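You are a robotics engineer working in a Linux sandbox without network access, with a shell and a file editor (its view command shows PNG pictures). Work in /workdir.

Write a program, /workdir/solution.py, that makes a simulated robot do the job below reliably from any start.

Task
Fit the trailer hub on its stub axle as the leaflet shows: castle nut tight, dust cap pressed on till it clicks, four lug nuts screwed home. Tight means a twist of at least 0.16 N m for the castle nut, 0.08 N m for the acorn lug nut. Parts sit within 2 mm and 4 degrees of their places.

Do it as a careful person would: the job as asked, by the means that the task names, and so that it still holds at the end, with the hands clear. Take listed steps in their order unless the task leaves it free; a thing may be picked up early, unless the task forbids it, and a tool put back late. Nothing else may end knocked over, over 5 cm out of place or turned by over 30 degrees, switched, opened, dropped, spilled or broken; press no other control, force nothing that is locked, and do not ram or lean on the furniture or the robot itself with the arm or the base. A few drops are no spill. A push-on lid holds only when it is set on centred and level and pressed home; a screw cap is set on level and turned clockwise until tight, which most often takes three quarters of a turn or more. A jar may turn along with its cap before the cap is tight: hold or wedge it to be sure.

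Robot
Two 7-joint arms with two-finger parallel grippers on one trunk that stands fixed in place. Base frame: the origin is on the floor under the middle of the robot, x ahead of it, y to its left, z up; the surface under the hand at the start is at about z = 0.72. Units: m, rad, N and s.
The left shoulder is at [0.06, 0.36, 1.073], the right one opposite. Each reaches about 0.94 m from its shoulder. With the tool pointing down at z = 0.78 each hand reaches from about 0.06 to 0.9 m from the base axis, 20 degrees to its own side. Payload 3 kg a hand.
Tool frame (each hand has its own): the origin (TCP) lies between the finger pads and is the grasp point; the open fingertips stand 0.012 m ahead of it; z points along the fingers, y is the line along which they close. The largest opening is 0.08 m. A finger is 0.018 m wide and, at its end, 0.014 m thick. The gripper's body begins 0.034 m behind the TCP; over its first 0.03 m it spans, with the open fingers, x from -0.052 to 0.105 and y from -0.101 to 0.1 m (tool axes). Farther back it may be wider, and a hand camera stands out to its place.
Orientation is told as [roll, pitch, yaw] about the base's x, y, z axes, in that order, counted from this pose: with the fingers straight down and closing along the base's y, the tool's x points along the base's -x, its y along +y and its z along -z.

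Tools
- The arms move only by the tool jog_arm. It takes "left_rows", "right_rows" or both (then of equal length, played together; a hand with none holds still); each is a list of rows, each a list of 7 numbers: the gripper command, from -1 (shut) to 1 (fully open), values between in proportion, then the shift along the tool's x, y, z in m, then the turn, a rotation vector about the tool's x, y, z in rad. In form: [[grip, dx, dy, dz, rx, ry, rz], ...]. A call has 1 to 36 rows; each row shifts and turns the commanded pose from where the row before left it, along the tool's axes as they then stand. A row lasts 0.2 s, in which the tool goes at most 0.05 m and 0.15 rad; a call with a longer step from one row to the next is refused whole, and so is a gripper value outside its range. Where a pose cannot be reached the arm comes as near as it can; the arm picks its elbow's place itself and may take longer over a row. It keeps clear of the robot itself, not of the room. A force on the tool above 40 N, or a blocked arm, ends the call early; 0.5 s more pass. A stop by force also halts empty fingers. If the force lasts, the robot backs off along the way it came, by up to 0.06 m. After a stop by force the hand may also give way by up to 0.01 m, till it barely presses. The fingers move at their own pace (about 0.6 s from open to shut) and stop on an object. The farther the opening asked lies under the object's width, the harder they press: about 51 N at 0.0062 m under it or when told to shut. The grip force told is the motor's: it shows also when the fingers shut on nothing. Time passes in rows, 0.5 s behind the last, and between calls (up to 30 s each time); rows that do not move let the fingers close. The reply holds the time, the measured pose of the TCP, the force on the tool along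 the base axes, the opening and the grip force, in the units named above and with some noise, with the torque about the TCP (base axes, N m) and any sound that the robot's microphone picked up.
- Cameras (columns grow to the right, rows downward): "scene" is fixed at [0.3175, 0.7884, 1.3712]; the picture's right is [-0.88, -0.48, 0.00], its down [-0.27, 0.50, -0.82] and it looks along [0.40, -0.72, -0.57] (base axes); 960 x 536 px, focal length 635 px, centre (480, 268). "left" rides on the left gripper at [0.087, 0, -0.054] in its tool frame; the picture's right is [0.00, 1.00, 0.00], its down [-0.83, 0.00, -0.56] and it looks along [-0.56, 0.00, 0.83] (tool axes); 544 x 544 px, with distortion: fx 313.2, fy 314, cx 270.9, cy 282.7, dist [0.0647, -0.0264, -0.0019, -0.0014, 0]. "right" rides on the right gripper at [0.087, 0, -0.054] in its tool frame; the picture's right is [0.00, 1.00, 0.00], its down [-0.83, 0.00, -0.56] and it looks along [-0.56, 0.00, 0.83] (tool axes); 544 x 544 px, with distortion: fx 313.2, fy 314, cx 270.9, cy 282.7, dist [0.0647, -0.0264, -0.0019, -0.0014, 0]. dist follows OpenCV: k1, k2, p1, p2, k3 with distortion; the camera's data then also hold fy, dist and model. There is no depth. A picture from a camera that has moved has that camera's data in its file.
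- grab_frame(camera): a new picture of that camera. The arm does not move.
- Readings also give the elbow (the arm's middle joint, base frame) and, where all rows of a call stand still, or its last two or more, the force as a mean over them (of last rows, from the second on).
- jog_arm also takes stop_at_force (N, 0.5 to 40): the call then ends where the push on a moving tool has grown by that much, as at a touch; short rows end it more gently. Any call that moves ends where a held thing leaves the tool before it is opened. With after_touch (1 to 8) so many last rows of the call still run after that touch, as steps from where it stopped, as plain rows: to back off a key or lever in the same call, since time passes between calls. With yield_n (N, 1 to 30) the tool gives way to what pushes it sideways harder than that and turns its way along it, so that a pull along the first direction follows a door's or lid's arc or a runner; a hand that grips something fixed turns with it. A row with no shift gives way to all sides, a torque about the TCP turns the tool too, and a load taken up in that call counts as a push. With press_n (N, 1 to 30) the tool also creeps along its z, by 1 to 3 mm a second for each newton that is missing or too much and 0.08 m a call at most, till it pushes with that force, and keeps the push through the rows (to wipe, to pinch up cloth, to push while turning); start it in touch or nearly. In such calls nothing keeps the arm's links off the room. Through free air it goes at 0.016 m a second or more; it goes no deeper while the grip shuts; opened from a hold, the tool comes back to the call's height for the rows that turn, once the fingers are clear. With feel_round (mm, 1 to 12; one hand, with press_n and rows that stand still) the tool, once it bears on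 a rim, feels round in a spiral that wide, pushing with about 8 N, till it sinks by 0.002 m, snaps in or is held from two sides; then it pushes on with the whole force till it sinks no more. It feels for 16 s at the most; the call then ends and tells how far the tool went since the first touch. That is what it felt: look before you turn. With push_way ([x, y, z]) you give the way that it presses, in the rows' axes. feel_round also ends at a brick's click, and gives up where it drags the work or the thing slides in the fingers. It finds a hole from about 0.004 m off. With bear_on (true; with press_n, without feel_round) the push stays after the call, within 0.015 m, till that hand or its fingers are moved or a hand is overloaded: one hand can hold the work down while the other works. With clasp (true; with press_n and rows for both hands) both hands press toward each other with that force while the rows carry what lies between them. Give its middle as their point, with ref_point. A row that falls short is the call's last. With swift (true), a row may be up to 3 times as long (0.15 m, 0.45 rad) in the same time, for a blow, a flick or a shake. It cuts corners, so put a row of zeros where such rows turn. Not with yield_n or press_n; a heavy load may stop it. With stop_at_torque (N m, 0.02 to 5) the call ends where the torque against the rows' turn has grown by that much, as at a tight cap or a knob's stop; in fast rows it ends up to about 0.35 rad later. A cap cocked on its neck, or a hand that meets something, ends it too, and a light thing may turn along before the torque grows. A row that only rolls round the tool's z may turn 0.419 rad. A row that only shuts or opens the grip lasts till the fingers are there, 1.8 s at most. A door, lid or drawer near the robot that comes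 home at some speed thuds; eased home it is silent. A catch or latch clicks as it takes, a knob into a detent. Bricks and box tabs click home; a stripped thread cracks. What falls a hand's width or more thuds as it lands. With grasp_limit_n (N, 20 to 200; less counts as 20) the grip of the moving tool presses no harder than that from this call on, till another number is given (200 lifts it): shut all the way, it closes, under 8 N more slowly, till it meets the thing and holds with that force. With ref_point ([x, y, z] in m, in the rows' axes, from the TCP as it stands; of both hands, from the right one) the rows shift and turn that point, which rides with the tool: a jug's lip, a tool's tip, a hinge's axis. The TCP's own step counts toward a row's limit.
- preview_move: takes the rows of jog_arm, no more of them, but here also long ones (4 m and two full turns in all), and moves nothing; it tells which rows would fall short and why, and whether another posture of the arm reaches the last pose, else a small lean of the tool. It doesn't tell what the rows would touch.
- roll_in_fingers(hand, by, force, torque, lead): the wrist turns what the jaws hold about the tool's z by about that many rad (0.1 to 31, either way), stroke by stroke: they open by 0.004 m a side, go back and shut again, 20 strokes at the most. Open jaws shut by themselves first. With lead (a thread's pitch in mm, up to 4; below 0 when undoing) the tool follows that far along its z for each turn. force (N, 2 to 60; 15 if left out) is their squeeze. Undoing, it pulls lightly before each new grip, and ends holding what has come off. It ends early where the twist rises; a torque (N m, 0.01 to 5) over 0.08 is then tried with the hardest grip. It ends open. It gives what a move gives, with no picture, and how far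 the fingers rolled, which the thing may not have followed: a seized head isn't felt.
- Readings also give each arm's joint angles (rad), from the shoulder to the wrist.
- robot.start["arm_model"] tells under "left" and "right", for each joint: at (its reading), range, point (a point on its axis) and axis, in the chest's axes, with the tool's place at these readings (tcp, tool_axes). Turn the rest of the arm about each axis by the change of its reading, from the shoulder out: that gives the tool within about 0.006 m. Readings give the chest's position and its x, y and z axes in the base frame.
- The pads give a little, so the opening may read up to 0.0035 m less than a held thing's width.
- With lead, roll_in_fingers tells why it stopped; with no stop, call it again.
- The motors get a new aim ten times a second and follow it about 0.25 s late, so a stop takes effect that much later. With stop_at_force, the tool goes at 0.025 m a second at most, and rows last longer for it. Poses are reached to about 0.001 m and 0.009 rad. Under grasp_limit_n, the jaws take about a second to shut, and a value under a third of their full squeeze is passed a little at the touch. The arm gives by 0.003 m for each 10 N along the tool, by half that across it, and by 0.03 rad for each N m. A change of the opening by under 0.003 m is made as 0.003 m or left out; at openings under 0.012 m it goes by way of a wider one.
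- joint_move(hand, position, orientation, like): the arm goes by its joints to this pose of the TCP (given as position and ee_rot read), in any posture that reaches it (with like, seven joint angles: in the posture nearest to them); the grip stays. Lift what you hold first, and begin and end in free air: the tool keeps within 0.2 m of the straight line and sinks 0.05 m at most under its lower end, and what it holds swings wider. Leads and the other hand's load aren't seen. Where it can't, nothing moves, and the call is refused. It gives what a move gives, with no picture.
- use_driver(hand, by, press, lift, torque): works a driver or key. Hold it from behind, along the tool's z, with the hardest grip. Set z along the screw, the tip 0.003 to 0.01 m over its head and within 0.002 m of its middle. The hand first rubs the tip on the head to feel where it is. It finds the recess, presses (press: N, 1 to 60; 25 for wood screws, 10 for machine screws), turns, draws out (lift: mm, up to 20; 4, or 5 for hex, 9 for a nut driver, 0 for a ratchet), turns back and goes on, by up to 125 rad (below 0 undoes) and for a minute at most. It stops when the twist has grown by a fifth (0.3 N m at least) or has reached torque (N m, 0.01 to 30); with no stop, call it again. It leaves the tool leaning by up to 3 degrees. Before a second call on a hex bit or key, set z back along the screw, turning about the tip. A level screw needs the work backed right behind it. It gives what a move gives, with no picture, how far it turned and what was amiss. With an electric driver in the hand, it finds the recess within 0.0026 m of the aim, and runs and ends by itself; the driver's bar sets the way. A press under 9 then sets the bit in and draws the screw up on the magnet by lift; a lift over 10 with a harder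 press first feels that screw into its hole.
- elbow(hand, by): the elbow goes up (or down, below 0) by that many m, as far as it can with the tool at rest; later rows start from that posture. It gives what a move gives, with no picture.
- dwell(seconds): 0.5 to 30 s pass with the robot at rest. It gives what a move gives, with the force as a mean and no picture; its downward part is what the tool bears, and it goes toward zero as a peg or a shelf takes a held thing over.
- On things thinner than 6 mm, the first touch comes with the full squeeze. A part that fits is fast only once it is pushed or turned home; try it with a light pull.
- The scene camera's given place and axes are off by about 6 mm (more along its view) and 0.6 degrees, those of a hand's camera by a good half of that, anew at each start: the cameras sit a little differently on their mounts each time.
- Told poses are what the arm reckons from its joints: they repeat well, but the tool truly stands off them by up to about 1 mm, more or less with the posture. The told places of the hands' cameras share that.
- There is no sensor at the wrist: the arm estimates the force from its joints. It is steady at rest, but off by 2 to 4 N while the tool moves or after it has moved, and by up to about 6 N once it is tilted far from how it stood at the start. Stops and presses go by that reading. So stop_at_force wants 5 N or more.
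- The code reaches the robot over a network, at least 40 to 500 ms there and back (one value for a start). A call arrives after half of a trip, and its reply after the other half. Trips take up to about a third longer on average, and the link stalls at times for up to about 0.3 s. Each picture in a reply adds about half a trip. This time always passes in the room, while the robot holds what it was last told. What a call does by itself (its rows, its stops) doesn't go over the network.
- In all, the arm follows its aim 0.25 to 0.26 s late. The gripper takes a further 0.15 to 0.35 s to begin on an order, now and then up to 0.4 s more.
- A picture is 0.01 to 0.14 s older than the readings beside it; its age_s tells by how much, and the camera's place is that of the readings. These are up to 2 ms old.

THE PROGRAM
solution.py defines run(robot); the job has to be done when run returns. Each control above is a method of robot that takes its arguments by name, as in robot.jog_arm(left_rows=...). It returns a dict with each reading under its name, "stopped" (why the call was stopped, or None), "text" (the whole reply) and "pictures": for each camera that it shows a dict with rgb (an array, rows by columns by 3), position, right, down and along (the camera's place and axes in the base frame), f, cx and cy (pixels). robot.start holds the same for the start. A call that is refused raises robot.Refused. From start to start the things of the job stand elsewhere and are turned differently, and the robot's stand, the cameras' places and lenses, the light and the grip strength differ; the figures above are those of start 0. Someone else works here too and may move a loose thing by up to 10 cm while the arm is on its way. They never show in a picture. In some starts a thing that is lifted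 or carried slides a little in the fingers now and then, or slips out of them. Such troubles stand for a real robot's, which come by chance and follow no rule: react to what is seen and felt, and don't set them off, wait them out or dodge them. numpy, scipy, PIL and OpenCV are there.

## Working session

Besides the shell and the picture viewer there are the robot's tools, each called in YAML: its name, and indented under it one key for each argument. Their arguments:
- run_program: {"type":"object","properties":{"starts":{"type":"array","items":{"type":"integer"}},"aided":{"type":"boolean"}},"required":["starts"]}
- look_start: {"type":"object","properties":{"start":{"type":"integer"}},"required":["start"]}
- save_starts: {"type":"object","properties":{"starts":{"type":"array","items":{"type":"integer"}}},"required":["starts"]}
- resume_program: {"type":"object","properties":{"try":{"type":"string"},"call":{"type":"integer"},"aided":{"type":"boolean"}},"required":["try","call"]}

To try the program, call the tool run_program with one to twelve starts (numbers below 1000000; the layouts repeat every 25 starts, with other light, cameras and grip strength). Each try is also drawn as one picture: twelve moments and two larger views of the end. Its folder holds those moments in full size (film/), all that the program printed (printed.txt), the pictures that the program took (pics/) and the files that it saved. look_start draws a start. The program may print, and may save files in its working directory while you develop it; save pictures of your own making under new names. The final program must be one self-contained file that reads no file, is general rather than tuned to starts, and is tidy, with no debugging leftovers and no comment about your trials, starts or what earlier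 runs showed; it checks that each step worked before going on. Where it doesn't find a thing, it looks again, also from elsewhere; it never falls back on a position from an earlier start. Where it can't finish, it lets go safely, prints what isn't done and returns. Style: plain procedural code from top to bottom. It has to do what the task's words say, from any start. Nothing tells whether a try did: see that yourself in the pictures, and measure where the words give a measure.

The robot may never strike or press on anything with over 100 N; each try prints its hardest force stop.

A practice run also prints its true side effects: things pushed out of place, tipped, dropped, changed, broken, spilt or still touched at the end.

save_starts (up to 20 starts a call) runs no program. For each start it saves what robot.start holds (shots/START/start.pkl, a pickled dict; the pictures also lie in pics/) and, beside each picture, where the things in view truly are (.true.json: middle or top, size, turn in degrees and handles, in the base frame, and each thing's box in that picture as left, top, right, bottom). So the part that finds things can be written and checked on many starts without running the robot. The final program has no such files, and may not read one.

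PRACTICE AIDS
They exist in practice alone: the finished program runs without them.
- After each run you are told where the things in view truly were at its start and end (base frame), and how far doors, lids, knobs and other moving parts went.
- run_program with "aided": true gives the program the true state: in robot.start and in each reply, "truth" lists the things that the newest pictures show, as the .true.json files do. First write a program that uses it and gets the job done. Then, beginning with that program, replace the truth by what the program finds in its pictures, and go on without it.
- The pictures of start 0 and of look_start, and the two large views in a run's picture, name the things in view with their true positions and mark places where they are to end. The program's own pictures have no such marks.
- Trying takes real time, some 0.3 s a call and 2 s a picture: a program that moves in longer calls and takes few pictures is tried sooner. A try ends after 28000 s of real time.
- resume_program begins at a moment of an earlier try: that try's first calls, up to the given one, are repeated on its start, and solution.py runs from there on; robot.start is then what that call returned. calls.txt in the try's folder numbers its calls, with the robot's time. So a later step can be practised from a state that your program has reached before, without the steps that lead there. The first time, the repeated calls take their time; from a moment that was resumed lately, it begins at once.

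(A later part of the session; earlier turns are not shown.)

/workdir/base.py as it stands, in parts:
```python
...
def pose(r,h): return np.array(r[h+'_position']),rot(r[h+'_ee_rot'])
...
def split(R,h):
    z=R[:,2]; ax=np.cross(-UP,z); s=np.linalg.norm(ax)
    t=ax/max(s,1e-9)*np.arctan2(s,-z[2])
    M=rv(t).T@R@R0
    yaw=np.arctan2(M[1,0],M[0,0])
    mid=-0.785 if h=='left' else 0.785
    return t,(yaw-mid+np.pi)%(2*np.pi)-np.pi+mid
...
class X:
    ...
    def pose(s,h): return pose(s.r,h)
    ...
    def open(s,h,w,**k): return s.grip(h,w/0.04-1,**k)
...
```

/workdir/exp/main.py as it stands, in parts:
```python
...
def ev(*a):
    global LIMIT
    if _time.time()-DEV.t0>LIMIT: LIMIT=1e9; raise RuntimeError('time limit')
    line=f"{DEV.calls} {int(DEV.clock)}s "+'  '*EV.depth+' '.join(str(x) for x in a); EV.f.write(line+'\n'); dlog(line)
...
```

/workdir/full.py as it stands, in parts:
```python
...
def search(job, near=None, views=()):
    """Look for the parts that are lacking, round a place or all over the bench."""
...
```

```bash
cd /workdir; cat > odd.py <<'EOF'
import sys,glob,re
# notable events only
pat=re.compile(r'= False|= None|stop |cannot|> search|> recover|push_down|see_held .* False|Error|lacking \[.')
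skip=re.compile(r'< carry_out|< search|< clear_behind|< recover|< turn_hub|< push_down|< look_at_stud|stop l.*w4[456]\.\d.*left the tool|heard: snap')
for run in sys.argv[1:]:
  for f in sorted(glob.glob(f'runs/{run}/ev.txt'),key=lambda f:int(re.search(r'start(\d+)',f)[1])):
    print('==',f[5:-7]); last=''
    for l in open(f):
        l=re.sub(r'\s+',' ',l.strip())
        if 'CHECKPOINT' in l: stage=l.split('CHECKPOINT')[1]; last=stage; continue
        if pat.search(l) and not skip.search(l) and not l.startswith('40 '):
            l=re.sub(r'stopped in row \d+ \(\w+ hand\): ','',l); l=re.sub(r'the force on the tool changed.*','touch',l); l=re.sub(r'the torque grew.*','torque',l)
            if last: print('  --'+last); last=''
            print('  ',l[:170])
EOF
python odd.py '018_start[1357]' | head -150
```

```text
== 018_start1
   86 133s lacking ['castle nut'] 26 views
   86 133s > search None []
   132 227s lacking [] 14 views
  -- hub
   242 407s stop l (0.0,-0.2,99.0) goal (-0.1,0.0,95.0) F [ 0.8 1.2 -4.1] w57.9 touch
  -- washer
   320 535s stop l (-134.1,-69.6,12.6) goal (-134.1,-69.0,11.3) F [-1. 1.5 2.7] w52.8 touch
  -- castle nut
   385 654s stop l (0.9,0.5,133.4) goal (0.2,0.3,131.7) F [1.6 2.6 2. ] w29.3 touch
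   413 754s stop l (0.4,-0.8,135.7) goal (0.0,0.0,128.5) F [1.6 0.5 1.1] w29.2 torque
   417 760s stop l (-0.5,-2.0,129.6) goal (0.0,0.0,129.2) F [-0.9 -2.3 1.6] w29.6 torque
  -- dust cap
   445 806s stop r (-55.8,-190.3,62.8) goal (-135.3,-70.2,46.7) F [ 1.7 -0.7 -1.1] w42.4 the held thing left the tool;
   445 806s < set_down = False
   445 806s > recover R
   447 809s > search (-55.8,-190.3,62.8) []
   459 825s lacking [] 4 views
   476 854s stop r (-86.0,-144.4,62.0) goal (-134.8,-69.7,46.3) F [ 2.4 -0.1 0.6] w36.4 the held thing left the tool;
   476 854s < set_down = False
   476 854s > recover R
   478 857s > search (-86.0,-144.4,62.0) []
   490 874s lacking [] 4 views
   508 908s stop r (-135.5,-69.7,22.3) goal (-135.0,-70.1,21.6) F [ 0.8 0.1 -0.2] w57.6 the force on the tool change
   521 933s < inspect = None
   521 933s > search (-135.0,-70.0,17.5) []
   533 949s lacking [] 4 views
   557 988s stop l (-0.2,0.4,128.0) goal (-0.6,0.0,120.8) F [2.2 2.1 1. ] w57.3 touch
   563 996s stop l (0.7,0.0,123.8) goal (0.5,0.0,120.8) F [ 2. -0.2 3.9] w57.3 touch
  -- lugs
   637 1116s stop l (-39.9,40.6,87.7) goal (-40.5,41.1,82.4) F [0.6 2.1 1.2] w23.4 touch
   673 1266s stop l (-35.2,39.1,97.8) goal (-36.1,38.8,83.8) F [3.8 0.4 1.7] w19.9 torque
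   677 1272s stop l (-33.0,43.4,83.4) goal (-36.1,38.8,83.8) F [ 1.9 -1.6 1.3] w22.0 torque
   if _time.time()-DEV.t0>LIMIT: LIMIT=1e9; raise RuntimeError('time limit')
   RuntimeError: time limit
== 018_start3
   86 118s lacking [] 26 views
  -- castle nut
   310 487s stop l (0.1,0.4,133.6) goal (-0.2,-0.3,131.0) F [-1. 0.2 0.5] w29.2 touch
   338 580s stop l (-0.8,-1.5,135.5) goal (0.0,0.0,128.5) F [-2.6 -0.5 -0.5] w29.2 torque
   342 584s stop l (1.4,2.5,130.7) goal (0.0,0.0,129.2) F [-0.2 0.9 1.5] w29.2 torque
  -- lugs
   444 747s stop l (-37.6,43.3,84.9) goal (-38.7,44.1,85.4) F [0.8 0.2 2. ] w23.5 touch
   499 924s stop l (-33.7,43.6,95.8) goal (-33.3,41.2,83.8) F [-2.6 -1.2 0.3] w20.1 torque
   503 928s stop l (-31.8,43.6,84.2) goal (-33.3,41.2,83.8) F [-1. 1. 2.] w22.1 torque
   557 1005s < inspect = None
   557 1005s > search (-160.5,-152.5,9.7) []
   569 1019s lacking [] 4 views
   615 1103s stop l (-40.9,41.0,85.2) goal (-40.8,41.4,87.4) F [0.5 1.5 0. ] w23.1 touch
   if _time.time()-DEV.t0>LIMIT: LIMIT=1e9; raise RuntimeError('time limit')
   RuntimeError: time limit
== 018_start5
   86 109s lacking [] 26 views
   97 152s < inspect = None
   108 173s < inspect = None
   108 173s > search None []
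   154 234s lacking [] 14 views
  -- inner bearing
   211 326s stop l (0.3,0.2,112.8) goal (0.2,0.0,110.3) F [ 1. 1.5 -0.4] w42.8 touch
  -- outer bearing
   274 417s stop l (0.8,-0.2,125.0) goal (0.2,0.0,121.5) F [-0.7 1.5 0.3] w42.8 touch
   288 434s > push_down L outer bearing -1.5708
  -- castle nut
   377 583s stop l (0.0,0.3,134.2) goal (-0.1,-0.2,131.7) F [1.1 1.8 0.4] w29.5 touch
   405 673s stop l (-0.6,-0.9,135.3) goal (0.0,0.0,128.5) F [ 2. -0.7 -1.1] w29.2 torque
   409 677s stop l (0.1,0.0,129.5) goal (0.0,0.0,129.2) F [1.2 1.6 0.3] w29.5 torque
  -- lugs
   510 830s stop l (-39.8,40.8,84.1) goal (-40.1,41.3,81.0) F [-0.4 1.1 0.8] w23.4 touch
   557 987s stop l (-35.2,39.1,95.9) goal (-35.3,39.5,83.8) F [-0.6 2.8 -0.1] w19.8 torque
   561 994s stop l (-34.2,40.9,84.2) goal (-35.3,39.5,83.8) F [ 0.1 -1.2 0.6] w20.5 torque
   650 1140s stop l (-40.9,41.0,97.4) goal (-40.4,41.4,87.2) F [0.3 0.9 0.3] w23.4 touch
   656 1146s stop l (-39.8,40.7,97.2) goal (-39.7,40.6,87.2) F [-1.3 1. 0.9] w23.4 touch
   662 1152s stop l (-39.3,41.5,97.0) goal (-39.4,41.6,87.2) F [-0.8 0.8 0.4] w23.4 touch
   668 1157s stop l (-39.8,43.0,97.0) goal (-40.1,42.4,87.2) F [0.5 1.8 1.2] w23.4 touch
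   674 1163s stop l (-41.2,42.3,97.0) goal (-41.2,42.1,87.2) F [0.8 1.8 0.3] w23.4 touch
   680 1169s stop l (-41.5,40.9,96.9) goal (-41.5,41.1,87.2) F [1. 0.5 0. ] w23.4 touch
   686 1174s stop l (-40.4,40.3,97.0) goal (-40.7,40.3,87.2) F [-0.3 1.5 0.5] w23.4 touch
   692 1180s stop l (-38.3,40.7,96.8) goal (-38.3,40.8,87.2) F [1.5 0.5 1.1] w23.4 touch
   698 1185s stop l (-38.8,43.0,96.9) goal (-38.8,42.9,87.2) F [-0.7 1. 1.1] w23.4 touch
   704 1191s stop l (-41.3,43.8,96.9) goal (-41.0,43.5,87.2) F [1.2 0. 0. ] w23.4 touch
   710 1197s stop l (-42.0,42.2,97.0) goal (-42.5,41.9,87.2) F [ 0.6 -0.5 0.9] w23.4 touch
   if _time.time()-DEV.t0>LIMIT: LIMIT=1e9; raise RuntimeError('time limit')
   RuntimeError: time limit
== 018_start7
   86 99s lacking [] 26 views
  -- inner bearing
   146 197s stop l (-0.1,0.2,113.3) goal (-0.2,0.0,93.7) F [ 0.3 -0.3 -0.1] w42.9 touch
  -- hub
   178 241s stop l (0.5,0.2,99.5) goal (0.1,0.0,94.2) F [-0.1 -0.3 -4.7] w57.8 touch
  -- castle nut
   284 375s < inspect = None
   284 375s > search (-155.0,-110.0,7.5) []
   296 386s lacking [] 4 views
   318 420s stop l (0.0,0.8,136.7) goal (0.0,0.0,131.3) F [ 0.1 -1.4 -0.6] w29.3 touch
   324 425s stop l (0.0,0.2,137.6) goal (1.1,0.0,131.3) F [-0.9 -0.5 0.8] w29.3 touch
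   330 430s stop l (1.0,0.8,138.1) goal (0.6,1.0,131.3) F [ 0.8 -0.9 0.9] w29.3 touch
   336 436s stop l (-0.5,0.5,133.2) goal (-0.5,1.0,131.3) F [ 1.4 -1.4 0.5] w29.3 touch
   364 525s stop l (1.5,3.3,137.3) goal (0.0,0.0,128.5) F [1.9 2.7 0.4] w23.9 torque
   368 530s stop l (-2.4,-3.6,128.6) goal (0.0,0.0,129.2) F [-1.6 -2.6 1.3] w29.3 torque
  -- lugs
   489 691s stop l (-39.7,41.1,86.0) goal (-39.8,41.4,81.1) F [-1.1 -0.8 -1.8] w23.2 touch
   540 854s stop l (-36.8,39.6,96.1) goal (-35.2,39.6,83.8) F [ 0.7 -3.1 -0.7] w20.1 torque
   544 859s stop l (-32.9,43.3,84.3) goal (-35.2,39.6,83.8) F [ 1.2 -1.6 0.2] w20.5 torque
   644 999s stop l (-39.9,41.4,85.2) goal (-40.1,41.9,86.0) F [-2.4 -0.5 -1.1] w23.2 touch
   if _time.time()-DEV.t0>LIMIT: LIMIT=1e9; raise RuntimeError('time limit')
   RuntimeError: time limit
```

```bash
cd /workdir && cat > lg.sh <<'EOF'
#!/bin/bash
# lg.sh RUN FROM TO
grep -v '^#' runs/$1/log.txt | awk -v a=$2 -v b=$3 '$1>=a && $1<=b' | grep -v 'preview_move\|grab_frame' | sed 's/ q\[[^]]*\]//; s/jog_arm //; s/stopped in row \([0-9]*\) ([a-z]* hand): /ROW\1 /; s/; the commanded pose.*//; s/the force on the tool changed by as much as was asked/touch/; s/grasp_limit_n/lim/; s/stop_at_//; s/, /,/g' | cut -c1-${4:-220}
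EOF
chmod +x lg.sh; ./lg.sh 018_start5 377 412; ./lg.sh 018_start7 360 371
```

```text
377 583.1 l n=5 {'force': 6} p[0.7653,0.1707,0.8662] r[-0.003,0.0,1.054] F[1.1,1.8,0.4] T[-0.17,0.16,-0.15] w0.0295 g37.0 ROW5 touch
378 584.2 l n=1  p[0.7648,0.1697,0.866] r[-0.003,0.0,1.054] F[1.1,1.6,-0.1] T[-0.16,0.15,-0.2] w0.0403 g0.1  
379 585.1 l n=1  p[0.7652,0.1706,0.8611] r[0.0,-0.009,1.054] F[0.6,0.2,0.2] T[0.01,0.05,-0.19] w0.0403 g0.0  
380 586.4 l n=1 {'lim': 40} p[0.7651,0.1707,0.8612] r[0.0,-0.009,1.054] F[0.5,0.0,0.2] T[0.04,0.03,-0.19] w0.0295 g41.0  
381 595.2 l n=35 {'torque': 0.45} p[0.7652,0.171,0.8597] r[0.0,0.005,-3.138] F[0.7,1.9,0.1] T[-0.2,0.08,-0.15] w0.0295 g40.9  
382 596.5 l n=1  p[0.7654,0.1703,0.8616] r[-0.004,0.005,-3.138] F[1.6,1.4,-0.3] T[-0.23,0.23,-0.1] w0.0396 g0.1  
383 599.5 l n=11  p[0.7652,0.1698,0.8626] r[-0.004,-0.007,1.063] F[0.4,1.1,-0.1] T[-0.14,0.25,-0.17] w0.0396 g0.0  
384 601.0 l n=1 {'lim': 40} p[0.7649,0.1701,0.8626] r[0.0,-0.007,1.054] F[-2.8,2.1,-0.1] T[-0.03,0.31,-0.26] w0.0292 g40.1  
385 611.1 l n=35 {'torque': 0.45} p[0.7658,0.1704,0.8613] r[-0.002,0.004,-3.14] F[2.1,3.7,-1.4] T[-0.17,0.2,-0.14] w0.0292 g40.2  
386 612.4 l n=1  p[0.7656,0.1705,0.8625] r[-0.002,0.004,-3.14] F[1.3,0.9,-1.7] T[-0.09,0.22,-0.18] w0.0403 g0.2  
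387 615.2 l n=11  p[0.7658,0.1701,0.8631] r[0.0,-0.007,1.058] F[0.2,2.0,-1.1] T[-0.35,0.05,-0.29] w0.0403 g0.1  
388 616.7 l n=1 {'lim': 40} p[0.765,0.1706,0.8633] r[0.0,-0.007,1.053] F[2.0,1.0,-1.4] T[-0.2,0.37,-0.2] w0.0292 g39.9  
389 625.2 l n=35 {'torque': 0.45} p[0.7653,0.1705,0.862] r[-0.002,0.004,3.14] F[1.9,3.1,-0.2] T[-0.31,0.13,-0.2] w0.0292 g39.7  
390 626.5 l n=1  p[0.7657,0.1703,0.8637] r[-0.002,0.004,3.14] F[0.2,2.0,0.0] T[-0.25,0.07,-0.17] w0.0403 g0.0  
391 629.3 l n=11  p[0.7649,0.1704,0.8642] r[-0.003,-0.011,1.054] F[0.0,1.1,-0.9] T[-0.15,-0.06,-0.15] w0.0403 g0.1  
392 630.8 l n=1 {'lim': 40} p[0.7649,0.1701,0.8643] r[-0.002,-0.01,1.049] F[0.0,1.0,-1.0] T[-0.05,-0.06,-0.11] w0.0292 g40.2  
393 639.7 l n=35 {'torque': 0.45} p[0.7656,0.1705,0.8631] r[-0.002,0.003,-3.138] F[2.0,1.9,-2.6] T[-0.31,0.28,-0.07] w0.0292 g39.8  
394 641.7 l n=1  p[0.7651,0.1699,0.8643] r[-0.002,0.003,-3.138] F[0.3,2.3,0.1] T[-0.36,0.15,-0.08] w0.0403 g0.0  
395 644.7 l n=11  p[0.7649,0.17,0.8654] r[-0.005,-0.009,1.054] F[1.5,0.4,0.1] T[-0.09,0.17,0.03] w0.0403 g0.0  
396 646.0 l n=1 {'lim': 40} p[0.7649,0.1701,0.8654] r[-0.005,-0.009,1.052] F[1.2,0.5,-0.4] T[-0.1,0.14,0.05] w0.0292 g39.6  
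397 653.6 l n=35 {'torque': 0.45} p[0.7655,0.1706,0.864] r[-0.002,0.009,-3.138] F[2.1,1.7,-0.5] T[-0.12,0.14,-0.15] w0.0292 g39.3  
398 654.9 l n=1  p[0.7648,0.17,0.8657] r[-0.002,0.011,-3.137] F[1.1,1.1,-0.4] T[-0.22,0.18,-0.13] w0.04 g0.0  
399 657.9 l n=11  p[0.7653,0.1698,0.8662] r[-0.006,-0.007,1.056] F[0.9,0.3,-1.3] T[-0.14,0.15,-0.11] w0.04 g0.0  
400 659.4 l n=1 {'lim': 40} p[0.765,0.1701,0.8661] r[-0.004,-0.007,1.054] F[0.7,0.8,-1.4] T[-0.2,0.17,-0.06] w0.0292 g39.5  
401 667.1 l n=35 {'torque': 0.45} p[0.7655,0.1704,0.8649] r[-0.002,0.007,-3.128] F[1.0,2.1,0.7] T[-0.3,0.13,0.1] w0.0292 g39.7  
402 668.1 l n=1  p[0.7653,0.17,0.8671] r[-0.002,0.009,-3.136] F[1.4,1.7,-0.2] T[-0.22,0.1,-0.03] w0.04 g0.0  
403 671.0 l n=11  p[0.7651,0.1697,0.8675] r[-0.004,-0.009,1.068] F[0.8,0.7,-2.5] T[-0.2,0.1,-0.21] w0.04 g0.0  
404 672.3 l n=1 {'lim': 40} p[0.7647,0.1699,0.8673] r[-0.004,-0.009,1.063] F[0.8,0.7,-2.3] T[-0.19,0.08,-0.13] w0.0292 g39.7  
405 673.3 l n=35 {'torque': 0.45} p[0.7647,0.1695,0.8673] r[-0.003,-0.005,1.033] F[2.0,-0.7,-1.1] T[-0.13,0.13,0.42] w0.0292 g40.5 ROW2 the torque grew by the amount asked
406 674.4 l n=1  p[0.7647,0.1694,0.8673] r[-0.003,-0.007,1.014] F[0.5,0.7,-1.3] T[-0.12,0.1,-0.04] w0.04 g0.1  
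407 675.3 l n=1  p[0.765,0.1704,0.8614] r[-0.003,-0.007,1.014] F[1.0,1.1,-0.8] T[-0.32,0.18,-0.12] w0.04 g0.0  
408 676.7 l n=1 {'lim': 40} p[0.7652,0.1702,0.8615] r[-0.003,-0.007,1.028] F[1.5,0.5,-0.5] T[-0.36,0.22,0.19] w0.0295 g39.2  
409 677.7 l n=9 {'torque': 0.45} p[0.7654,0.1704,0.8615] r[-0.002,-0.005,1.033] F[1.2,1.6,0.3] T[-0.27,0.18,0.36] w0.0295 g39.3 ROW2 the torque grew by the amount asked
410 679.0 l n=1  p[0.7653,0.1703,0.8616] r[-0.002,-0.005,1.02] F[1.2,1.2,0.5] T[-0.32,0.2,-0.05] w0.0385 g0.1  
411 680.2 l n=3  p[0.7652,0.1704,0.9014] r[-0.002,-0.005,1.02] F[0.4,1.6,-1.3] T[-0.32,0.19,-0.22] w0.0385 g0.1  
360 519.5 l n=35 {'torque': 0.45} p[0.7654,0.1203,0.8654] r[0.0,-0.002,-3.14] F[-4.4,0.3,0.3] T[-0.03,-0.15,0.25] w0.0289 g42.9  
361 521.1 l n=1  p[0.7655,0.1203,0.8655] r[0.0,-0.002,-3.138] F[-0.1,-0.7,0.2] T[-0.02,-0.12,-0.04] w0.0399 g0.1  
362 523.8 l n=11  p[0.7661,0.1198,0.868] r[-0.004,0.007,1.051] F[0.4,-0.1,-0.5] T[-0.03,-0.06,0.06] w0.0399 g0.2  
363 525.0 l n=1 {'lim': 40} p[0.766,0.1212,0.8681] r[-0.002,0.007,1.049] F[-0.5,0.3,0.3] T[0.03,-0.2,0.15] w0.0289 g42.9  
364 525.9 l n=35 {'torque': 0.45} p[0.7674,0.1234,0.8693] r[-0.005,0.005,1.021] F[1.9,2.7,0.4] T[-0.2,-0.21,0.23] w0.0239 g43.4 ROW2 the torque grew by the amount asked
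365 527.5 l n=1  p[0.7674,0.1234,0.8693] r[-0.005,0.005,1.023] F[0.7,-1.1,-0.8] T[-0.11,-0.17,0.06] w0.0403 g0.0  
366 528.2 l n=1  p[0.7647,0.1186,0.8603] r[0.0,-0.004,1.014] F[0.0,0.0,0.2] T[-0.18,-0.06,0.02] w0.0403 g0.0  
367 529.2 l n=1 {'lim': 40} p[0.7645,0.1183,0.8605] r[0.005,0.0,1.016] F[0.9,-0.3,-0.2] T[-0.2,0.01,0.12] w0.0293 g42.9  
368 530.0 l n=9 {'torque': 0.45} p[0.7635,0.1165,0.8606] r[0.003,0.002,1.018] F[-1.6,-2.6,1.3] T[-0.1,0.21,0.22] w0.0293 g42.8 ROW2 the torque grew by the amount asked
369 531.5 l n=1  p[0.7646,0.118,0.8605] r[0.003,0.002,1.018] F[1.0,-0.3,0.7] T[-0.06,0.19,0.04] w0.0384 g0.0  
370 532.6 l n=3  p[0.7645,0.118,0.9004] r[0.004,0.002,1.019] F[0.0,-0.7,-0.5] T[-0.04,-0.07,-0.05] w0.0384 g0.0  
```

```bash
cd /workdir && sed -n '/CHECKPOINT lugs/,$p' runs/018_start5/ev.txt | grep -v 'carry_out\|fetch\|inspect\| stop l' | sed 's/  */ /g' | cut -c1-190 | head -60; ./lg.sh 018_start5 510 564
```

```text
454 741s CHECKPOINT lugs
463 750s upright hub fit[(0.4,0.1,69.6) tilt0 dir95 sh0.27 sc1223] yaw-0 3 views TRUE d(-0.4,-0.1,-0.6) y0 t0
463 750s upright lug nut fit[(-35.3,36.3,79.5) tilt0 dir-140 sh0.06 sc-52] yaw32 3 views TRUE d(140.3,-192.3,-69.5) y-131 t90
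463 750s < look_at_stud = [2.3410 None] 
474 766s close lug nut fit[(-80.3,-341.4,10.8) tilt88 dir57 sh0.29 sc329] 3 views TRUE d(0.3,0.4,-0.8) y146 t90
474 766s > pick_up R lug nut(-80.2,-341.3,9.7) tilt90 dir56 TRUE d(0.2,0.3,0.3) y146 t90 [grasp[(-80.2,-341.3,13.7) pitch0 o40 c0.09] x6]
480 777s < pick_up = True 
480 777s > set_down R
485 786s < set_down = True 
496 807s close lug nut fit[(-93.1,-329.7,10.0) tilt89 dir179 sh0.32 sc366] 3 views TRUE d(-0.9,0.7,0.0) y-90 t90
496 807s > pick_up L lug nut(-92.9,-329.8,9.7) tilt90 dir179 TRUE d(-1.1,0.8,0.3) y-90 t90 [grasp[(-92.9,-329.8,16.7) pitch-45 o40 c0.75] x6]
502 817s < pick_up = True 
502 817s > set_nut_on_stud L 2.3410
504 823s see_held lug nut True was (-4.7,0.0,4.8) up45 fit (-4.6,0.2,2.9) up44 sh 0.30 0.30 0.30 0.30 0.23 0.24 sc166 w23.4 TRUE in hand (-6.0,-0.3,3.3) t0
504 823s < bring_over L (-35.4,36.5,105.5) -0.8006 = True 
510 830s < lower_onto L 0.0935 0.0955 0.0815 # = True 
510 830s steer (-0.6,0.3,0.7) (-0.5,0.2,1.1) (-0.1,0.0,-0.6) (0.5,0.1,0.7) end (-35.1,36.0,84.1)
513 834s < set_nut_on_stud = True 
522 844s upright hub fit[(-0.1,0.4,69.5) tilt0 dir84 sh0.24 sc993] yaw-2 3 views TRUE d(0.1,-0.4,-0.5) y-2 t0
522 844s upright lug nut fit[(-34.8,37.5,84.9) tilt0 dir118 sh0.29 sc260] yaw18 3 views TRUE d(-0.2,-0.5,1.1) y17 t0
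522 844s < look_at_stud = [2.3226 0.0849] 
522 844s > screw_home L 2.3226 0.0849
525 851s < reach_stud L [(-37.1,37.8,89.3) #] 0.0340 = True 
535 939s < run_down_nut L 2.3226 0.0849 29 = True 
561 994s < tighten_nut L 2.3226 0.0795 = True 
563 997s < screw_home = True 
572 1006s upright hub fit[(0.1,-0.4,69.5) tilt1 dir-104 sh0.23 sc942] yaw82 3 views TRUE d(-0.1,-0.6,-0.5) y-8 t0
572 1006s upright lug nut fit[(-30.7,40.0,77.7) tilt1 dir-180 sh0.28 sc229] yaw38 3 views TRUE d(-0.3,-0.0,0.3) y39 t0
572 1006s < look_at_stud = [2.2212 0.0777] 
572 1006s > turn_hub L 3.7920 False
575 1016s < reach_stud L [(-42.9,-31.1,82.3) #] 0.0270 = True 
580 1026s < turn_hub = None 
589 1036s upright hub fit[(0.4,-0.3,69.4) tilt0 dir10 sh0.23 sc924] yaw-1 3 views TRUE d(-0.4,0.3,-0.4) y-91 t0
589 1036s upright lug nut fit[(-35.5,36.0,79.1) tilt1 dir29 sh0.05 sc-71] yaw33 3 views TRUE d(72.5,-1.0,-1.1) y-44 t0
589 1036s < look_at_stud = [2.3448 None] 
600 1053s close lug nut fit[(-49.9,-285.6,10.9) tilt94 dir-86 sh0.22 sc189] 3 views TRUE d(-0.1,-0.4,-0.9) y1 t90
611 1074s close lug nut fit[(-160.7,-292.0,11.0) tilt90 dir109 sh0.29 sc302] 3 views TRUE d(-0.3,1.0,-1.0) y-161 t90
613 1082s > pick_up R lug nut(-49.7,-285.9,9.7) tilt90 dir-86 TRUE d(-0.3,-0.1,0.3) y1 t90 [grasp[(-49.7,-285.9,13.7) pitch0 o40 c0.10] x6]
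619 1092s < pick_up = True 
619 1092s > set_down R
624 1101s < set_down = True 
635 1119s close lug nut fit[(-54.6,-290.5,11.3) tilt89 dir-160 sh0.32 sc369] 3 views TRUE d(-0.4,1.5,-1.3) y-70 t90
635 1119s > pick_up L lug nut(-54.4,-290.8,9.7) tilt90 dir-160 TRUE d(-0.6,1.8,0.3) y-70 t90 [grasp[(-54.4,-290.8,16.7) pitch-45 o40 c0.48] x6]
641 1128s < pick_up = True 
641 1128s > set_nut_on_stud L 2.3448
643 1134s see_held lug nut True was (-4.6,-0.0,5.6) up45 fit (-3.8,0.5,3.5) up43 sh 0.30 0.31 0.33 0.31 0.24 0.32 sc188 w23.4 TRUE in hand (-2.7,0.3,3.3) t0
645 1135s see_held lug nut True was (-5.6,0.0,4.2) up40 fit (-4.6,0.8,3.7) up44 sh 0.31 0.30 0.33 0.30 0.30 0.30 sc165 w23.4 TRUE in hand (-2.5,0.9,3.3) t5
645 1135s < bring_over L (-35.5,36.3,105.5) -0.7968 = True 
716 1202s Traceback (most recent call last):
 File "solution.py", line 1632, in run
 else: _run(robot)
 ~~~~^^^^^^^
 File "solution.py", line 1487, in run
 done = get_to_know_the_bench(job, robot) and do_steps(job)
 ~~~~~~~~^^^^^
 File "solution.py", line 1477, in do_steps
 return fit_lug_nuts(job)
 File "solution.py", line 1624, in fit_lug_nuts
 checkpoint(job,'lugs'); return _fit_lug_nuts(job)
 ~~~~~~~~~~~~~^^^^^
510 830.2 l n=1 {'force': 6} p[0.7255,0.2112,0.8161] r[0.002,-0.784,-0.799] F[-0.4,1.1,0.8] T[-0.34,0.23,-0.05] w0.0234 g37.5 ROW1 touch
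511 831.7 l n=4  p[0.7285,0.213,0.8158] r[0.0,-0.784,-1.328] F[1.7,-1.4,0.5] T[0.12,0.01,-0.08] w0.0234 g37.0  
512 833.0 l n=1  p[0.7284,0.213,0.8158] r[0.0,-0.783,-1.32] F[0.5,1.1,2.5] T[0.01,0.08,-0.12] w0.0346 g0.0  
513 834.7 l n=5  p[0.7215,0.2408,0.845] r[0.002,-0.783,-1.32] F[1.4,2.2,0.2] T[-0.23,0.38,-0.23] w0.0346 g0.0  
515 837.5 l n=9  p[0.7273,0.2084,0.8803] r[0.0,0.0,-1.045] F[0.0,1.0,-0.2] T[-0.12,-0.11,-0.07] w0.0799 g0.0  
518 840.9 l n=11  p[0.7055,0.2061,0.8768] r[-0.003,-0.264,0.006] F[0.6,-0.3,-0.1] T[-0.02,0.1,-0.1] w0.0799 g0.1  
521 844.2 l n=11  p[0.7023,0.1598,0.9027] r[0.002,-0.26,1.049] F[1.3,-0.6,-1.0] T[-0.02,0.23,-0.15] w0.0799 g0.1  
524 849.2 l n=16  p[0.709,0.214,0.8559] r[0.003,-0.525,-0.302] F[1.1,-0.5,-0.6] T[-0.07,0.27,-0.16] w0.0342 g0.1  
525 851.5 l n=5 {'force': 7} p[0.7284,0.2081,0.8216] r[0.003,-0.524,-0.302] F[1.4,0.7,0.8] T[-0.15,0.35,-0.23] w0.0342 g0.2  
526 861.2 l n=30 {'swift': True,'lim': 200} p[0.7283,0.2086,0.8215] r[0.0,-0.526,-0.298] F[-0.3,-0.4,0.8] T[-0.09,0.07,-0.09] w0.0292 g0.1  
527 870.3 l n=30 {'swift': True,'lim': 200} p[0.7283,0.2083,0.8231] r[-0.002,-0.524,-0.293] F[0.3,1.0,1.3] T[-0.11,0.18,-0.09] w0.0292 g0.1  
528 878.8 l n=30 {'swift': True,'lim': 200} p[0.7289,0.208,0.8233] r[-0.002,-0.531,-0.293] F[-0.1,2.6,0.7] T[-0.24,0.14,-0.36] w0.0288 g0.0  
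529 887.5 l n=30 {'swift': True,'lim': 200} p[0.7294,0.2107,0.8236] r[-0.005,-0.529,-0.293] F[-0.5,0.7,-0.9] T[-0.28,0.05,-0.09] w0.0284 g0.1  
530 896.3 l n=30 {'swift': True,'lim': 200} p[0.7298,0.2106,0.8249] r[-0.002,-0.531,-0.289] F[1.0,1.5,-1.0] T[-0.09,0.12,-0.29] w0.0284 g0.1  
531 905.2 l n=30 {'swift': True,'lim': 200} p[0.7291,0.2081,0.8261] r[0.0,-0.529,-0.296] F[1.0,0.5,-0.8] T[-0.18,0.15,-0.26] w0.0284 g0.0  
532 914.5 l n=30 {'swift': True,'lim': 200} p[0.7291,0.2077,0.8266] r[-0.004,-0.529,-0.293] F[0.8,0.9,-1.2] T[-0.16,0.3,-0.28] w0.0284 g0.1  
533 923.8 l n=30 {'swift': True,'lim': 200} p[0.7294,0.2086,0.8268] r[0.0,-0.525,-0.298] F[0.5,0.4,-0.3] T[-0.15,0.19,-0.27] w0.0284 g0.1  
534 932.6 l n=30 {'swift': True,'lim': 200} p[0.7298,0.2092,0.8276] r[-0.002,-0.526,-0.293] F[1.0,0.9,0.4] T[-0.17,0.18,-0.25] w0.0292 g0.0  
535 939.7 l n=20 {'swift': True,'lim': 200} p[0.7298,0.2083,0.8274] r[0.002,-0.524,-0.299] F[-0.1,-0.7,0.6] T[0.01,0.24,-0.12] w0.0292 g0.0  
536 941.9 l n=1 {'lim': 40} p[0.7296,0.2079,0.8275] r[0.005,-0.524,-0.299] F[-0.3,0.8,0.6] T[0.05,0.26,-0.09] w0.0202 g39.5  
537 945.2 l n=13 {'torque': 0.35} p[0.731,0.2091,0.8271] r[0.0,-0.525,-1.347] F[-2.2,1.4,-3.4] T[-0.19,0.06,-0.05] w0.0202 g39.5  
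538 946.8 l n=1  p[0.7314,0.2088,0.8285] r[0.002,-0.525,-1.349] F[-0.5,0.6,0.1] T[-0.18,0.04,-0.04] w0.0292 g0.0  
539 949.3 l n=9  p[0.7294,0.2065,0.829] r[0.006,-0.531,-0.304] F[1.0,-0.4,0.9] T[-0.15,0.32,-0.15] w0.0292 g0.0  
540 950.7 l n=1 {'lim': 40} p[0.7294,0.2074,0.8285] r[0.002,-0.528,-0.302] F[0.9,0.1,0.2] T[-0.15,0.2,-0.22] w0.0198 g40.2  
541 953.8 l n=12 {'torque': 0.35} p[0.7307,0.2088,0.8282] r[0.0,-0.522,-1.344] F[-0.4,1.5,-0.5] T[-0.4,0.24,-0.18] w0.0198 g40.5  
542 955.1 l n=1  p[0.7307,0.2088,0.8281] r[0.0,-0.522,-1.344] F[0.3,1.8,-0.6] T[-0.4,0.2,-0.16] w0.0288 g0.0  
543 957.5 l n=9  p[0.7291,0.2064,0.829] r[0.002,-0.524,-0.295] F[0.7,0.8,-0.3] T[-0.13,0.15,-0.21] w0.0288 g0.0  
544 959.0 l n=1 {'lim': 40} p[0.729,0.2069,0.828] r[0.004,-0.522,-0.299] F[-0.4,0.8,0.3] T[-0.16,0.12,-0.14] w0.0198 g34.7  
545 962.2 l n=12 {'torque': 0.35} p[0.7307,0.2087,0.8277] r[0.002,-0.522,-1.346] F[0.0,0.8,0.1] T[-0.17,0.2,-0.01] w0.0198 g35.2  
546 963.4 l n=1  p[0.7303,0.2088,0.8283] r[0.002,-0.522,-1.346] F[0.8,1.8,0.4] T[-0.21,0.17,-0.12] w0.0288 g0.1  
547 966.2 l n=9  p[0.7285,0.2071,0.8287] r[0.004,-0.527,-0.302] F[0.2,2.5,-0.3] T[-0.35,0.17,-0.25] w0.0288 g0.2  
548 967.6 l n=1 {'lim': 40} p[0.7284,0.2075,0.8286] r[0.003,-0.527,-0.3] F[0.9,4.6,0.2] T[-0.3,0.26,-0.17] w0.0198 g40.6  
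549 970.7 l n=12 {'torque': 0.35} p[0.7295,0.209,0.8279] r[-0.002,-0.518,-1.344] F[-1.0,2.0,0.6] T[-0.14,0.31,-0.1] w0.0198 g40.1  
550 972.0 l n=1  p[0.7301,0.2085,0.8283] r[0.0,-0.524,-1.344] F[1.0,1.0,0.8] T[-0.21,0.3,-0.12] w0.0288 g0.0  
551 974.5 l n=9  p[0.7285,0.2068,0.8284] r[0.002,-0.524,-0.3] F[0.1,-0.1,-0.9] T[-0.11,0.18,-0.14] w0.0288 g0.1  
552 975.7 l n=1 {'lim': 40} p[0.7286,0.2071,0.8285] r[0.0,-0.525,-0.298] F[-0.8,0.4,-1.3] T[-0.18,0.04,-0.16] w0.0198 g40.1  
553 978.8 l n=12 {'torque': 0.35} p[0.7299,0.209,0.8281] r[0.0,-0.524,-1.342] F[0.6,0.9,1.5] T[-0.1,0.24,0.0] w0.0198 g39.3  
554 980.4 l n=1  p[0.73,0.209,0.8281] r[0.0,-0.524,-1.351] F[0.6,1.2,0.9] T[-0.1,0.21,-0.01] w0.0288 g0.0  
555 982.8 l n=9  p[0.7285,0.208,0.8281] r[-0.002,-0.525,-0.295] F[0.4,0.4,-0.4] T[-0.06,0.15,-0.24] w0.0288 g0.1  
556 984.1 l n=1 {'lim': 40} p[0.728,0.2073,0.8286] r[0.002,-0.523,-0.297] F[0.8,2.7,1.3] T[-0.09,0.23,-0.21] w0.0198 g35.1  
557 987.7 l n=13 {'torque': 0.35} p[0.7301,0.2095,0.8279] r[-0.004,-0.527,-1.34] F[-0.6,2.8,-0.1] T[-0.15,0.16,0.1] w0.0198 g35.2 ROW13 the torque grew by the amount asked
558 989.0 l n=1  p[0.73,0.2094,0.8279] r[-0.004,-0.527,-1.34] F[-0.9,1.9,-0.2] T[-0.19,0.15,0.04] w0.0288 g0.0  
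559 991.6 l n=9  p[0.728,0.2076,0.8163] r[-0.002,-0.523,-0.295] F[0.1,0.5,0.1] T[-0.21,0.16,-0.2] w0.0288 g0.0  
560 993.1 l n=1 {'lim': 40} p[0.7278,0.2081,0.8164] r[0.0,-0.523,-0.295] F[-0.2,0.8,0.0] T[-0.17,0.13,-0.18] w0.0205 g37.9  
561 994.4 l n=13 {'torque': 0.35} p[0.7311,0.2113,0.8162] r[0.0,-0.524,-0.403] F[0.1,-1.2,0.6] T[-0.23,0.13,-0.21] w0.0205 g38.4 ROW3 the torque grew by the amount asked
562 995.6 l n=1  p[0.7312,0.2112,0.8162] r[0.002,-0.522,-0.403] F[-0.6,0.7,-0.6] T[-0.19,0.11,-0.21] w0.0335 g0.1  
563 997.1 l n=4  p[0.7127,0.2191,0.8506] r[0.002,-0.522,-0.403] F[0.7,1.1,-0.8] T[-0.22,0.2,-0.31] w0.0335 g0.1  
```

```bash
cd /workdir && head -c 600 runs/018_start5/calls.txt; echo; grep -m2 '^38[13]' runs/018_start5/calls.txt | cut -c1-400; python odd.py '018_start9' '018_start1[13]' 018_start22 | grep -v 'torque$\|RuntimeE' | head -120
```

```text
1 0.2 s preview_move
2 2.6 s jog_arm
3 2.8 s preview_move
4 6.7 s jog_arm
5 6.8 s grab_frame
6 7.2 s preview_move
7 9.8 s jog_arm
8 10.0 s grab_frame
9 10.3 s preview_move
10 15.0 s jog_arm
11 15.2 s grab_frame
12 15.5 s preview_move
13 19.9 s jog_arm
14 20.1 s grab_frame
15 20.4 s preview_move
16 22.4 s jog_arm
17 22.6 s grab_frame
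18 22.9 s preview_move
19 24.4 s jog_arm
20 24.6 s grab_frame
21 25.2 s preview_move
22 30.0 s jog_arm
23 30.2 s preview_move
24 33.7 s jog_arm
25 33.9 s grab_frame
26 34.2 s preview_move
27 37.4 s jog_arm
28 37.6 s grab_frame
29 37.9 s preview_move
30 41.2 s jog_a
381 595.2 s jog_arm
383 599.5 s jog_arm
== 018_start9
   86 116s lacking [] 26 views
  -- hub
   180 276s stop l (-0.7,-0.1,101.1) goal (-1.0,0.0,98.8) F [-2.5 -1.8 -6.5] w57.8 touch
  -- washer
   240 358s stop r (-131.3,-174.1,58.0) goal (-155.1,-110.2,39.6) F [0.4 0.9 0.2] w21.6 the held thing left the tool;
   240 358s < set_down = False
   240 358s > recover R
   242 360s > search (-131.3,-174.1,58.0) []
   254 377s lacking [] 4 views
  -- castle nut
   310 471s stop l (-0.1,0.1,135.2) goal (0.1,0.2,131.7) F [-3. -2.2 -1.8] w29.5 touch
   339 560s < screw_on_castle_nut = False
   339 560s > recover L
  -- dust cap
   366 602s stop r (-135.4,-71.3,22.3) goal (-135.3,-70.4,21.7) F [-0.3 0.4 1.7] w57.2 the force on the tool change
   386 636s stop l (-116.1,-60.1,164.0) goal (0.3,0.0,163.4) F [-1.3 -4. 0. ] w43.6 the held thing left the tool; ['heard: thud']
   387 639s < bring_over L (0.0,0.0,158.0) 0.0000 = False
   387 639s < press_on_cap = False
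   387 639s > recover L
   389 642s > search (-0.4,-0.3,162.6) []
   401 657s lacking [] 4 views
  -- lugs
   486 799s stop l (-43.5,40.2,141.5) goal (-40.7,41.4,105.4) F [ 1.5 -2.1 -1.2] w23.4 None
   486 799s < bring_over L (-35.6,36.2,105.5) -0.7945 = False
   486 799s < set_nut_on_stud = False
   486 799s > recover L
   487 799s cannot l (-154.9,50.1,17.8)
   488 799s cannot l (-154.9,30.1,17.8)
   489 799s cannot l (-154.9,70.1,17.8)
   490 799s cannot l (-154.9,10.1,17.8)
   492 805s stop l (-135.4,49.8,108.7) goal (-134.9,50.0,42.8) F [-2.1 -1.1 -1.7] w2.3 the held thing left the tool; ['heard: thud']
   492 805s < set_down = False
   494 808s > search (-135.4,49.8,108.7) []
   495 808s cannot l (-67.1,64.3,160.9)
   496 808s cannot l (-108.1,49.3,170.8)
   497 808s cannot l (-150.1,34.0,169.0)
   498 808s cannot l (-77.4,82.1,160.9)
   499 808s cannot l (-110.8,54.1,170.8)
   500 808s cannot l (-107.1,43.9,170.8)
   501 808s cannot l (-145.1,25.3,169.0)
   502 808s cannot l (-93.2,95.4,160.9)
   503 808s cannot l (-47.0,107.6,140.0)
   504 808s cannot l (-115.0,57.6,170.8)
   505 808s cannot l (-137.4,18.8,169.0)
   506 808s cannot l (-112.6,102.4,160.9)
   507 808s cannot l (-73.4,129.7,140.0)
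   508 808s cannot l (-120.1,59.5,170.8)
   509 808s cannot l (-127.9,15.4,169.0)
   510 808s cannot l (-133.2,102.4,160.9)
   511 808s cannot l (-67.1,23.6,160.9)
   512 808s cannot l (-105.7,141.5,140.0)
   513 808s cannot l (-108.1,38.6,170.8)
   517 814s cannot l (-140.1,141.5,140.0)
   518 814s cannot l (-172.4,129.7,140.0)
   519 814s cannot l (-9.3,139.3,182.4)
   520 814s cannot l (-215.9,10.1,140.0)
   521 814s cannot l (-152.6,95.4,160.9)
   522 814s cannot l (-198.7,107.6,140.0)
   523 814s cannot l (-48.7,172.4,182.4)
   524 814s cannot l (-168.4,82.1,160.9)
   525 814s cannot l (-221.9,43.9,140.0)
   526 814s cannot l (-178.7,64.3,160.9)
   527 814s cannot l (-198.7,-19.7,140.0)
   528 814s cannot l (-97.1,190.0,182.4)
   529 814s cannot l (-215.9,77.8,140.0)
   530 814s cannot l (-182.3,43.9,160.9)
   531 814s cannot l (-148.6,190.0,182.4)
   532 814s cannot l (-178.7,23.6,160.9)
   533 814s cannot l (-197.0,172.4,182.4)
   534 814s cannot l (-63.5,43.9,160.9)
   535 814s cannot l (-168.4,5.8,160.9)
   536 814s cannot l (-236.5,139.3,182.4)
   537 814s cannot l (-77.4,5.8,160.9)
   538 814s cannot l (-271.2,43.9,182.4)
   539 814s cannot l (-172.4,-41.8,140.0)
   540 814s cannot l (-32.7,76.8,214.6)
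   541 814s cannot l (-262.2,-6.8,182.4)
   542 814s cannot l (-139.6,138.5,214.6)
   543 814s cannot l (-170.9,127.1,214.6)
   544 814s cannot l (-106.2,138.5,214.6)
   545 814s cannot l (-49.3,105.7,214.6)
   546 814s cannot l (-74.9,127.1,214.6)
   547 814s cannot l (-196.4,105.7,214.6)
   548 814s cannot l (-262.2,94.7,182.4)
   549 814s cannot l (-213.1,76.8,214.6)
   550 814s cannot l (-218.9,43.9,214.6)
   551 814s cannot l (-32.7,11.1,214.6)
   552 814s cannot l (-236.5,-51.4,182.4)
   553 814s cannot l (-213.1,11.1,214.6)
   554 814s cannot l (-14.3,232.1,241.8)
   555 814s cannot l (-152.6,-7.5,160.9)
   556 814s cannot l (-125.6,59.5,170.8)
   557 814s cannot l (-130.8,57.6,170.8)
   558 814s cannot l (-134.9,54.1,170.8)
   559 814s cannot l (-26.9,43.9,214.6)
   560 814s cannot l (-85.2,257.9,241.8)
   561 814s cannot l (-137.7,49.3,170.8)
   562 814s cannot l (-196.4,-17.8,214.6)
   563 814s cannot l (-160.6,257.9,241.8)
   564 814s cannot l (-138.6,43.9,170.8)
   565 814s cannot l (-231.5,232.1,241.8)
   566 814s cannot l (-137.7,38.6,170.8)
   567 814s cannot l (-49.3,-17.8,214.6)
   568 814s cannot l (-289.3,183.6,241.8)
   569 814s cannot l (-134.9,33.8,170.8)
   570 814s cannot l (-197.0,-84.5,182.4)
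   571 814s cannot l (-327.0,118.2,241.8)
   572 814s cannot l (-340.1,43.9,241.8)
   573 814s cannot l (-85.7,43.9,232.1)
   574 814s cannot l (-327.0,-30.4,241.8)
   575 814s cannot l (-148.5,189.0,289.8)
   576 814s cannot l (-196.5,171.5,289.8)
   577 814s cannot l (-97.3,189.0,289.8)
   578 814s cannot l (-110.8,33.8,170.8)
   579 814s cannot l (-10.1,138.6,289.8)
   580 814s cannot l (-49.3,171.5,289.8)
   581 814s cannot l (-87.9,56.7,232.1)
   582 814s cannot l (15.5,94.3,289.8)
   583 814s cannot l (-235.7,138.6,289.8)
```

```bash
cd /workdir && export OMP_NUM_THREADS=1; grep -H 'see_held lug' runs/018_*/ev.txt | sed 's/  */ /g; s/runs.018_//; s/.ev.txt//; s/see_held lug nut//' | cut -c1-200; python vw.py held 018_start5:504,643,645 018_start7:$(grep 'see_held lug' runs/018_start7/ev.txt | cut -d' ' -f1 | head -3| paste -sd,)
```

```text
start1:631 1108s  True was (-4.5,0.0,5.2) up45 fit (-4.0,0.1,3.8) up44 sh 0.32 0.32 0.33 0.32 0.21 0.33 sc169 w23.4 TRUE in hand (-3.9,-0.3,4.6) t0
start11:511 941s  True was (-4.9,0.0,5.9) up45 fit (-5.8,-0.3,7.8) up47 sh 0.35 0.33 0.35 0.34 0.35 0.32 sc178 w23.2 TRUE in hand (-3.0,0.3,6.1) t3
start13:530 777s  True was (-5.1,0.0,4.9) up45 fit (-2.5,0.1,3.1) up43 sh 0.27 0.27 0.28 0.26 0.23 0.26 sc134 w23.2 TRUE in hand (-4.1,-0.1,6.4) t0
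start13:659 1053s  True was (-3.9,0.0,3.7) up45 fit (-2.6,-0.1,0.8) up44 sh 0.28 0.26 0.29 0.27 0.26 0.29 sc147 w23.6 TRUE in hand (-4.1,-0.2,3.8) t1
start22:681 1168s  True was (-4.2,0.0,4.7) up45 fit (-3.4,-0.5,4.4) up43 sh 0.33 0.33 0.32 0.33 0.24 0.32 sc203 w23.5 TRUE in hand (-3.3,-0.6,4.2) t0
start3:437 740s  True was (-4.0,-0.0,4.4) up45 fit (-6.5,-0.3,4.5) up42 sh 0.32 0.31 0.28 0.31 0.21 0.27 sc191 w23.5 TRUE in hand (-4.5,-0.5,4.0) t1
start3:439 741s  True was (-6.5,-0.0,4.5) up42 fit (-6.1,0.0,3.7) up43 sh 0.30 0.29 0.30 0.29 0.20 0.29 sc173 w23.5 TRUE in hand (-5.0,-0.2,3.9) t3
start3:610 1097s  True was (-5.2,0.0,5.2) up45 fit (-5.6,-0.5,3.4) up42 sh 0.31 0.31 0.32 0.31 0.23 0.28 sc193 w23.5 TRUE in hand (-5.3,0.0,4.7) t0
start5:504 823s  True was (-4.7,0.0,4.8) up45 fit (-4.6,0.2,2.9) up44 sh 0.30 0.30 0.30 0.30 0.23 0.24 sc166 w23.4 TRUE in hand (-6.0,-0.3,3.3) t0
start5:643 1134s  True was (-4.6,-0.0,5.6) up45 fit (-3.8,0.5,3.5) up43 sh 0.30 0.31 0.33 0.31 0.24 0.32 sc188 w23.4 TRUE in hand (-2.7,0.3,3.3) t0
start5:645 1135s  True was (-5.6,0.0,4.2) up40 fit (-4.6,0.8,3.7) up44 sh 0.31 0.30 0.33 0.30 0.30 0.30 sc165 w23.4 TRUE in hand (-2.5,0.9,3.3) t5
start7:483 685s  True was (-4.3,0.0,5.1) up45 fit (-3.9,0.1,4.2) up43 sh 0.30 0.30 0.31 0.30 0.26 0.23 sc167 w23.2 TRUE in hand (-3.9,0.8,5.4) t1
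start7:639 993s  True was (-5.4,-0.0,4.8) up45 fit (-4.7,-0.0,3.6) up43 sh 0.31 0.31 0.32 0.31 0.24 0.31 sc178 w23.2 TRUE in hand (-5.9,0.3,4.6) t0
```

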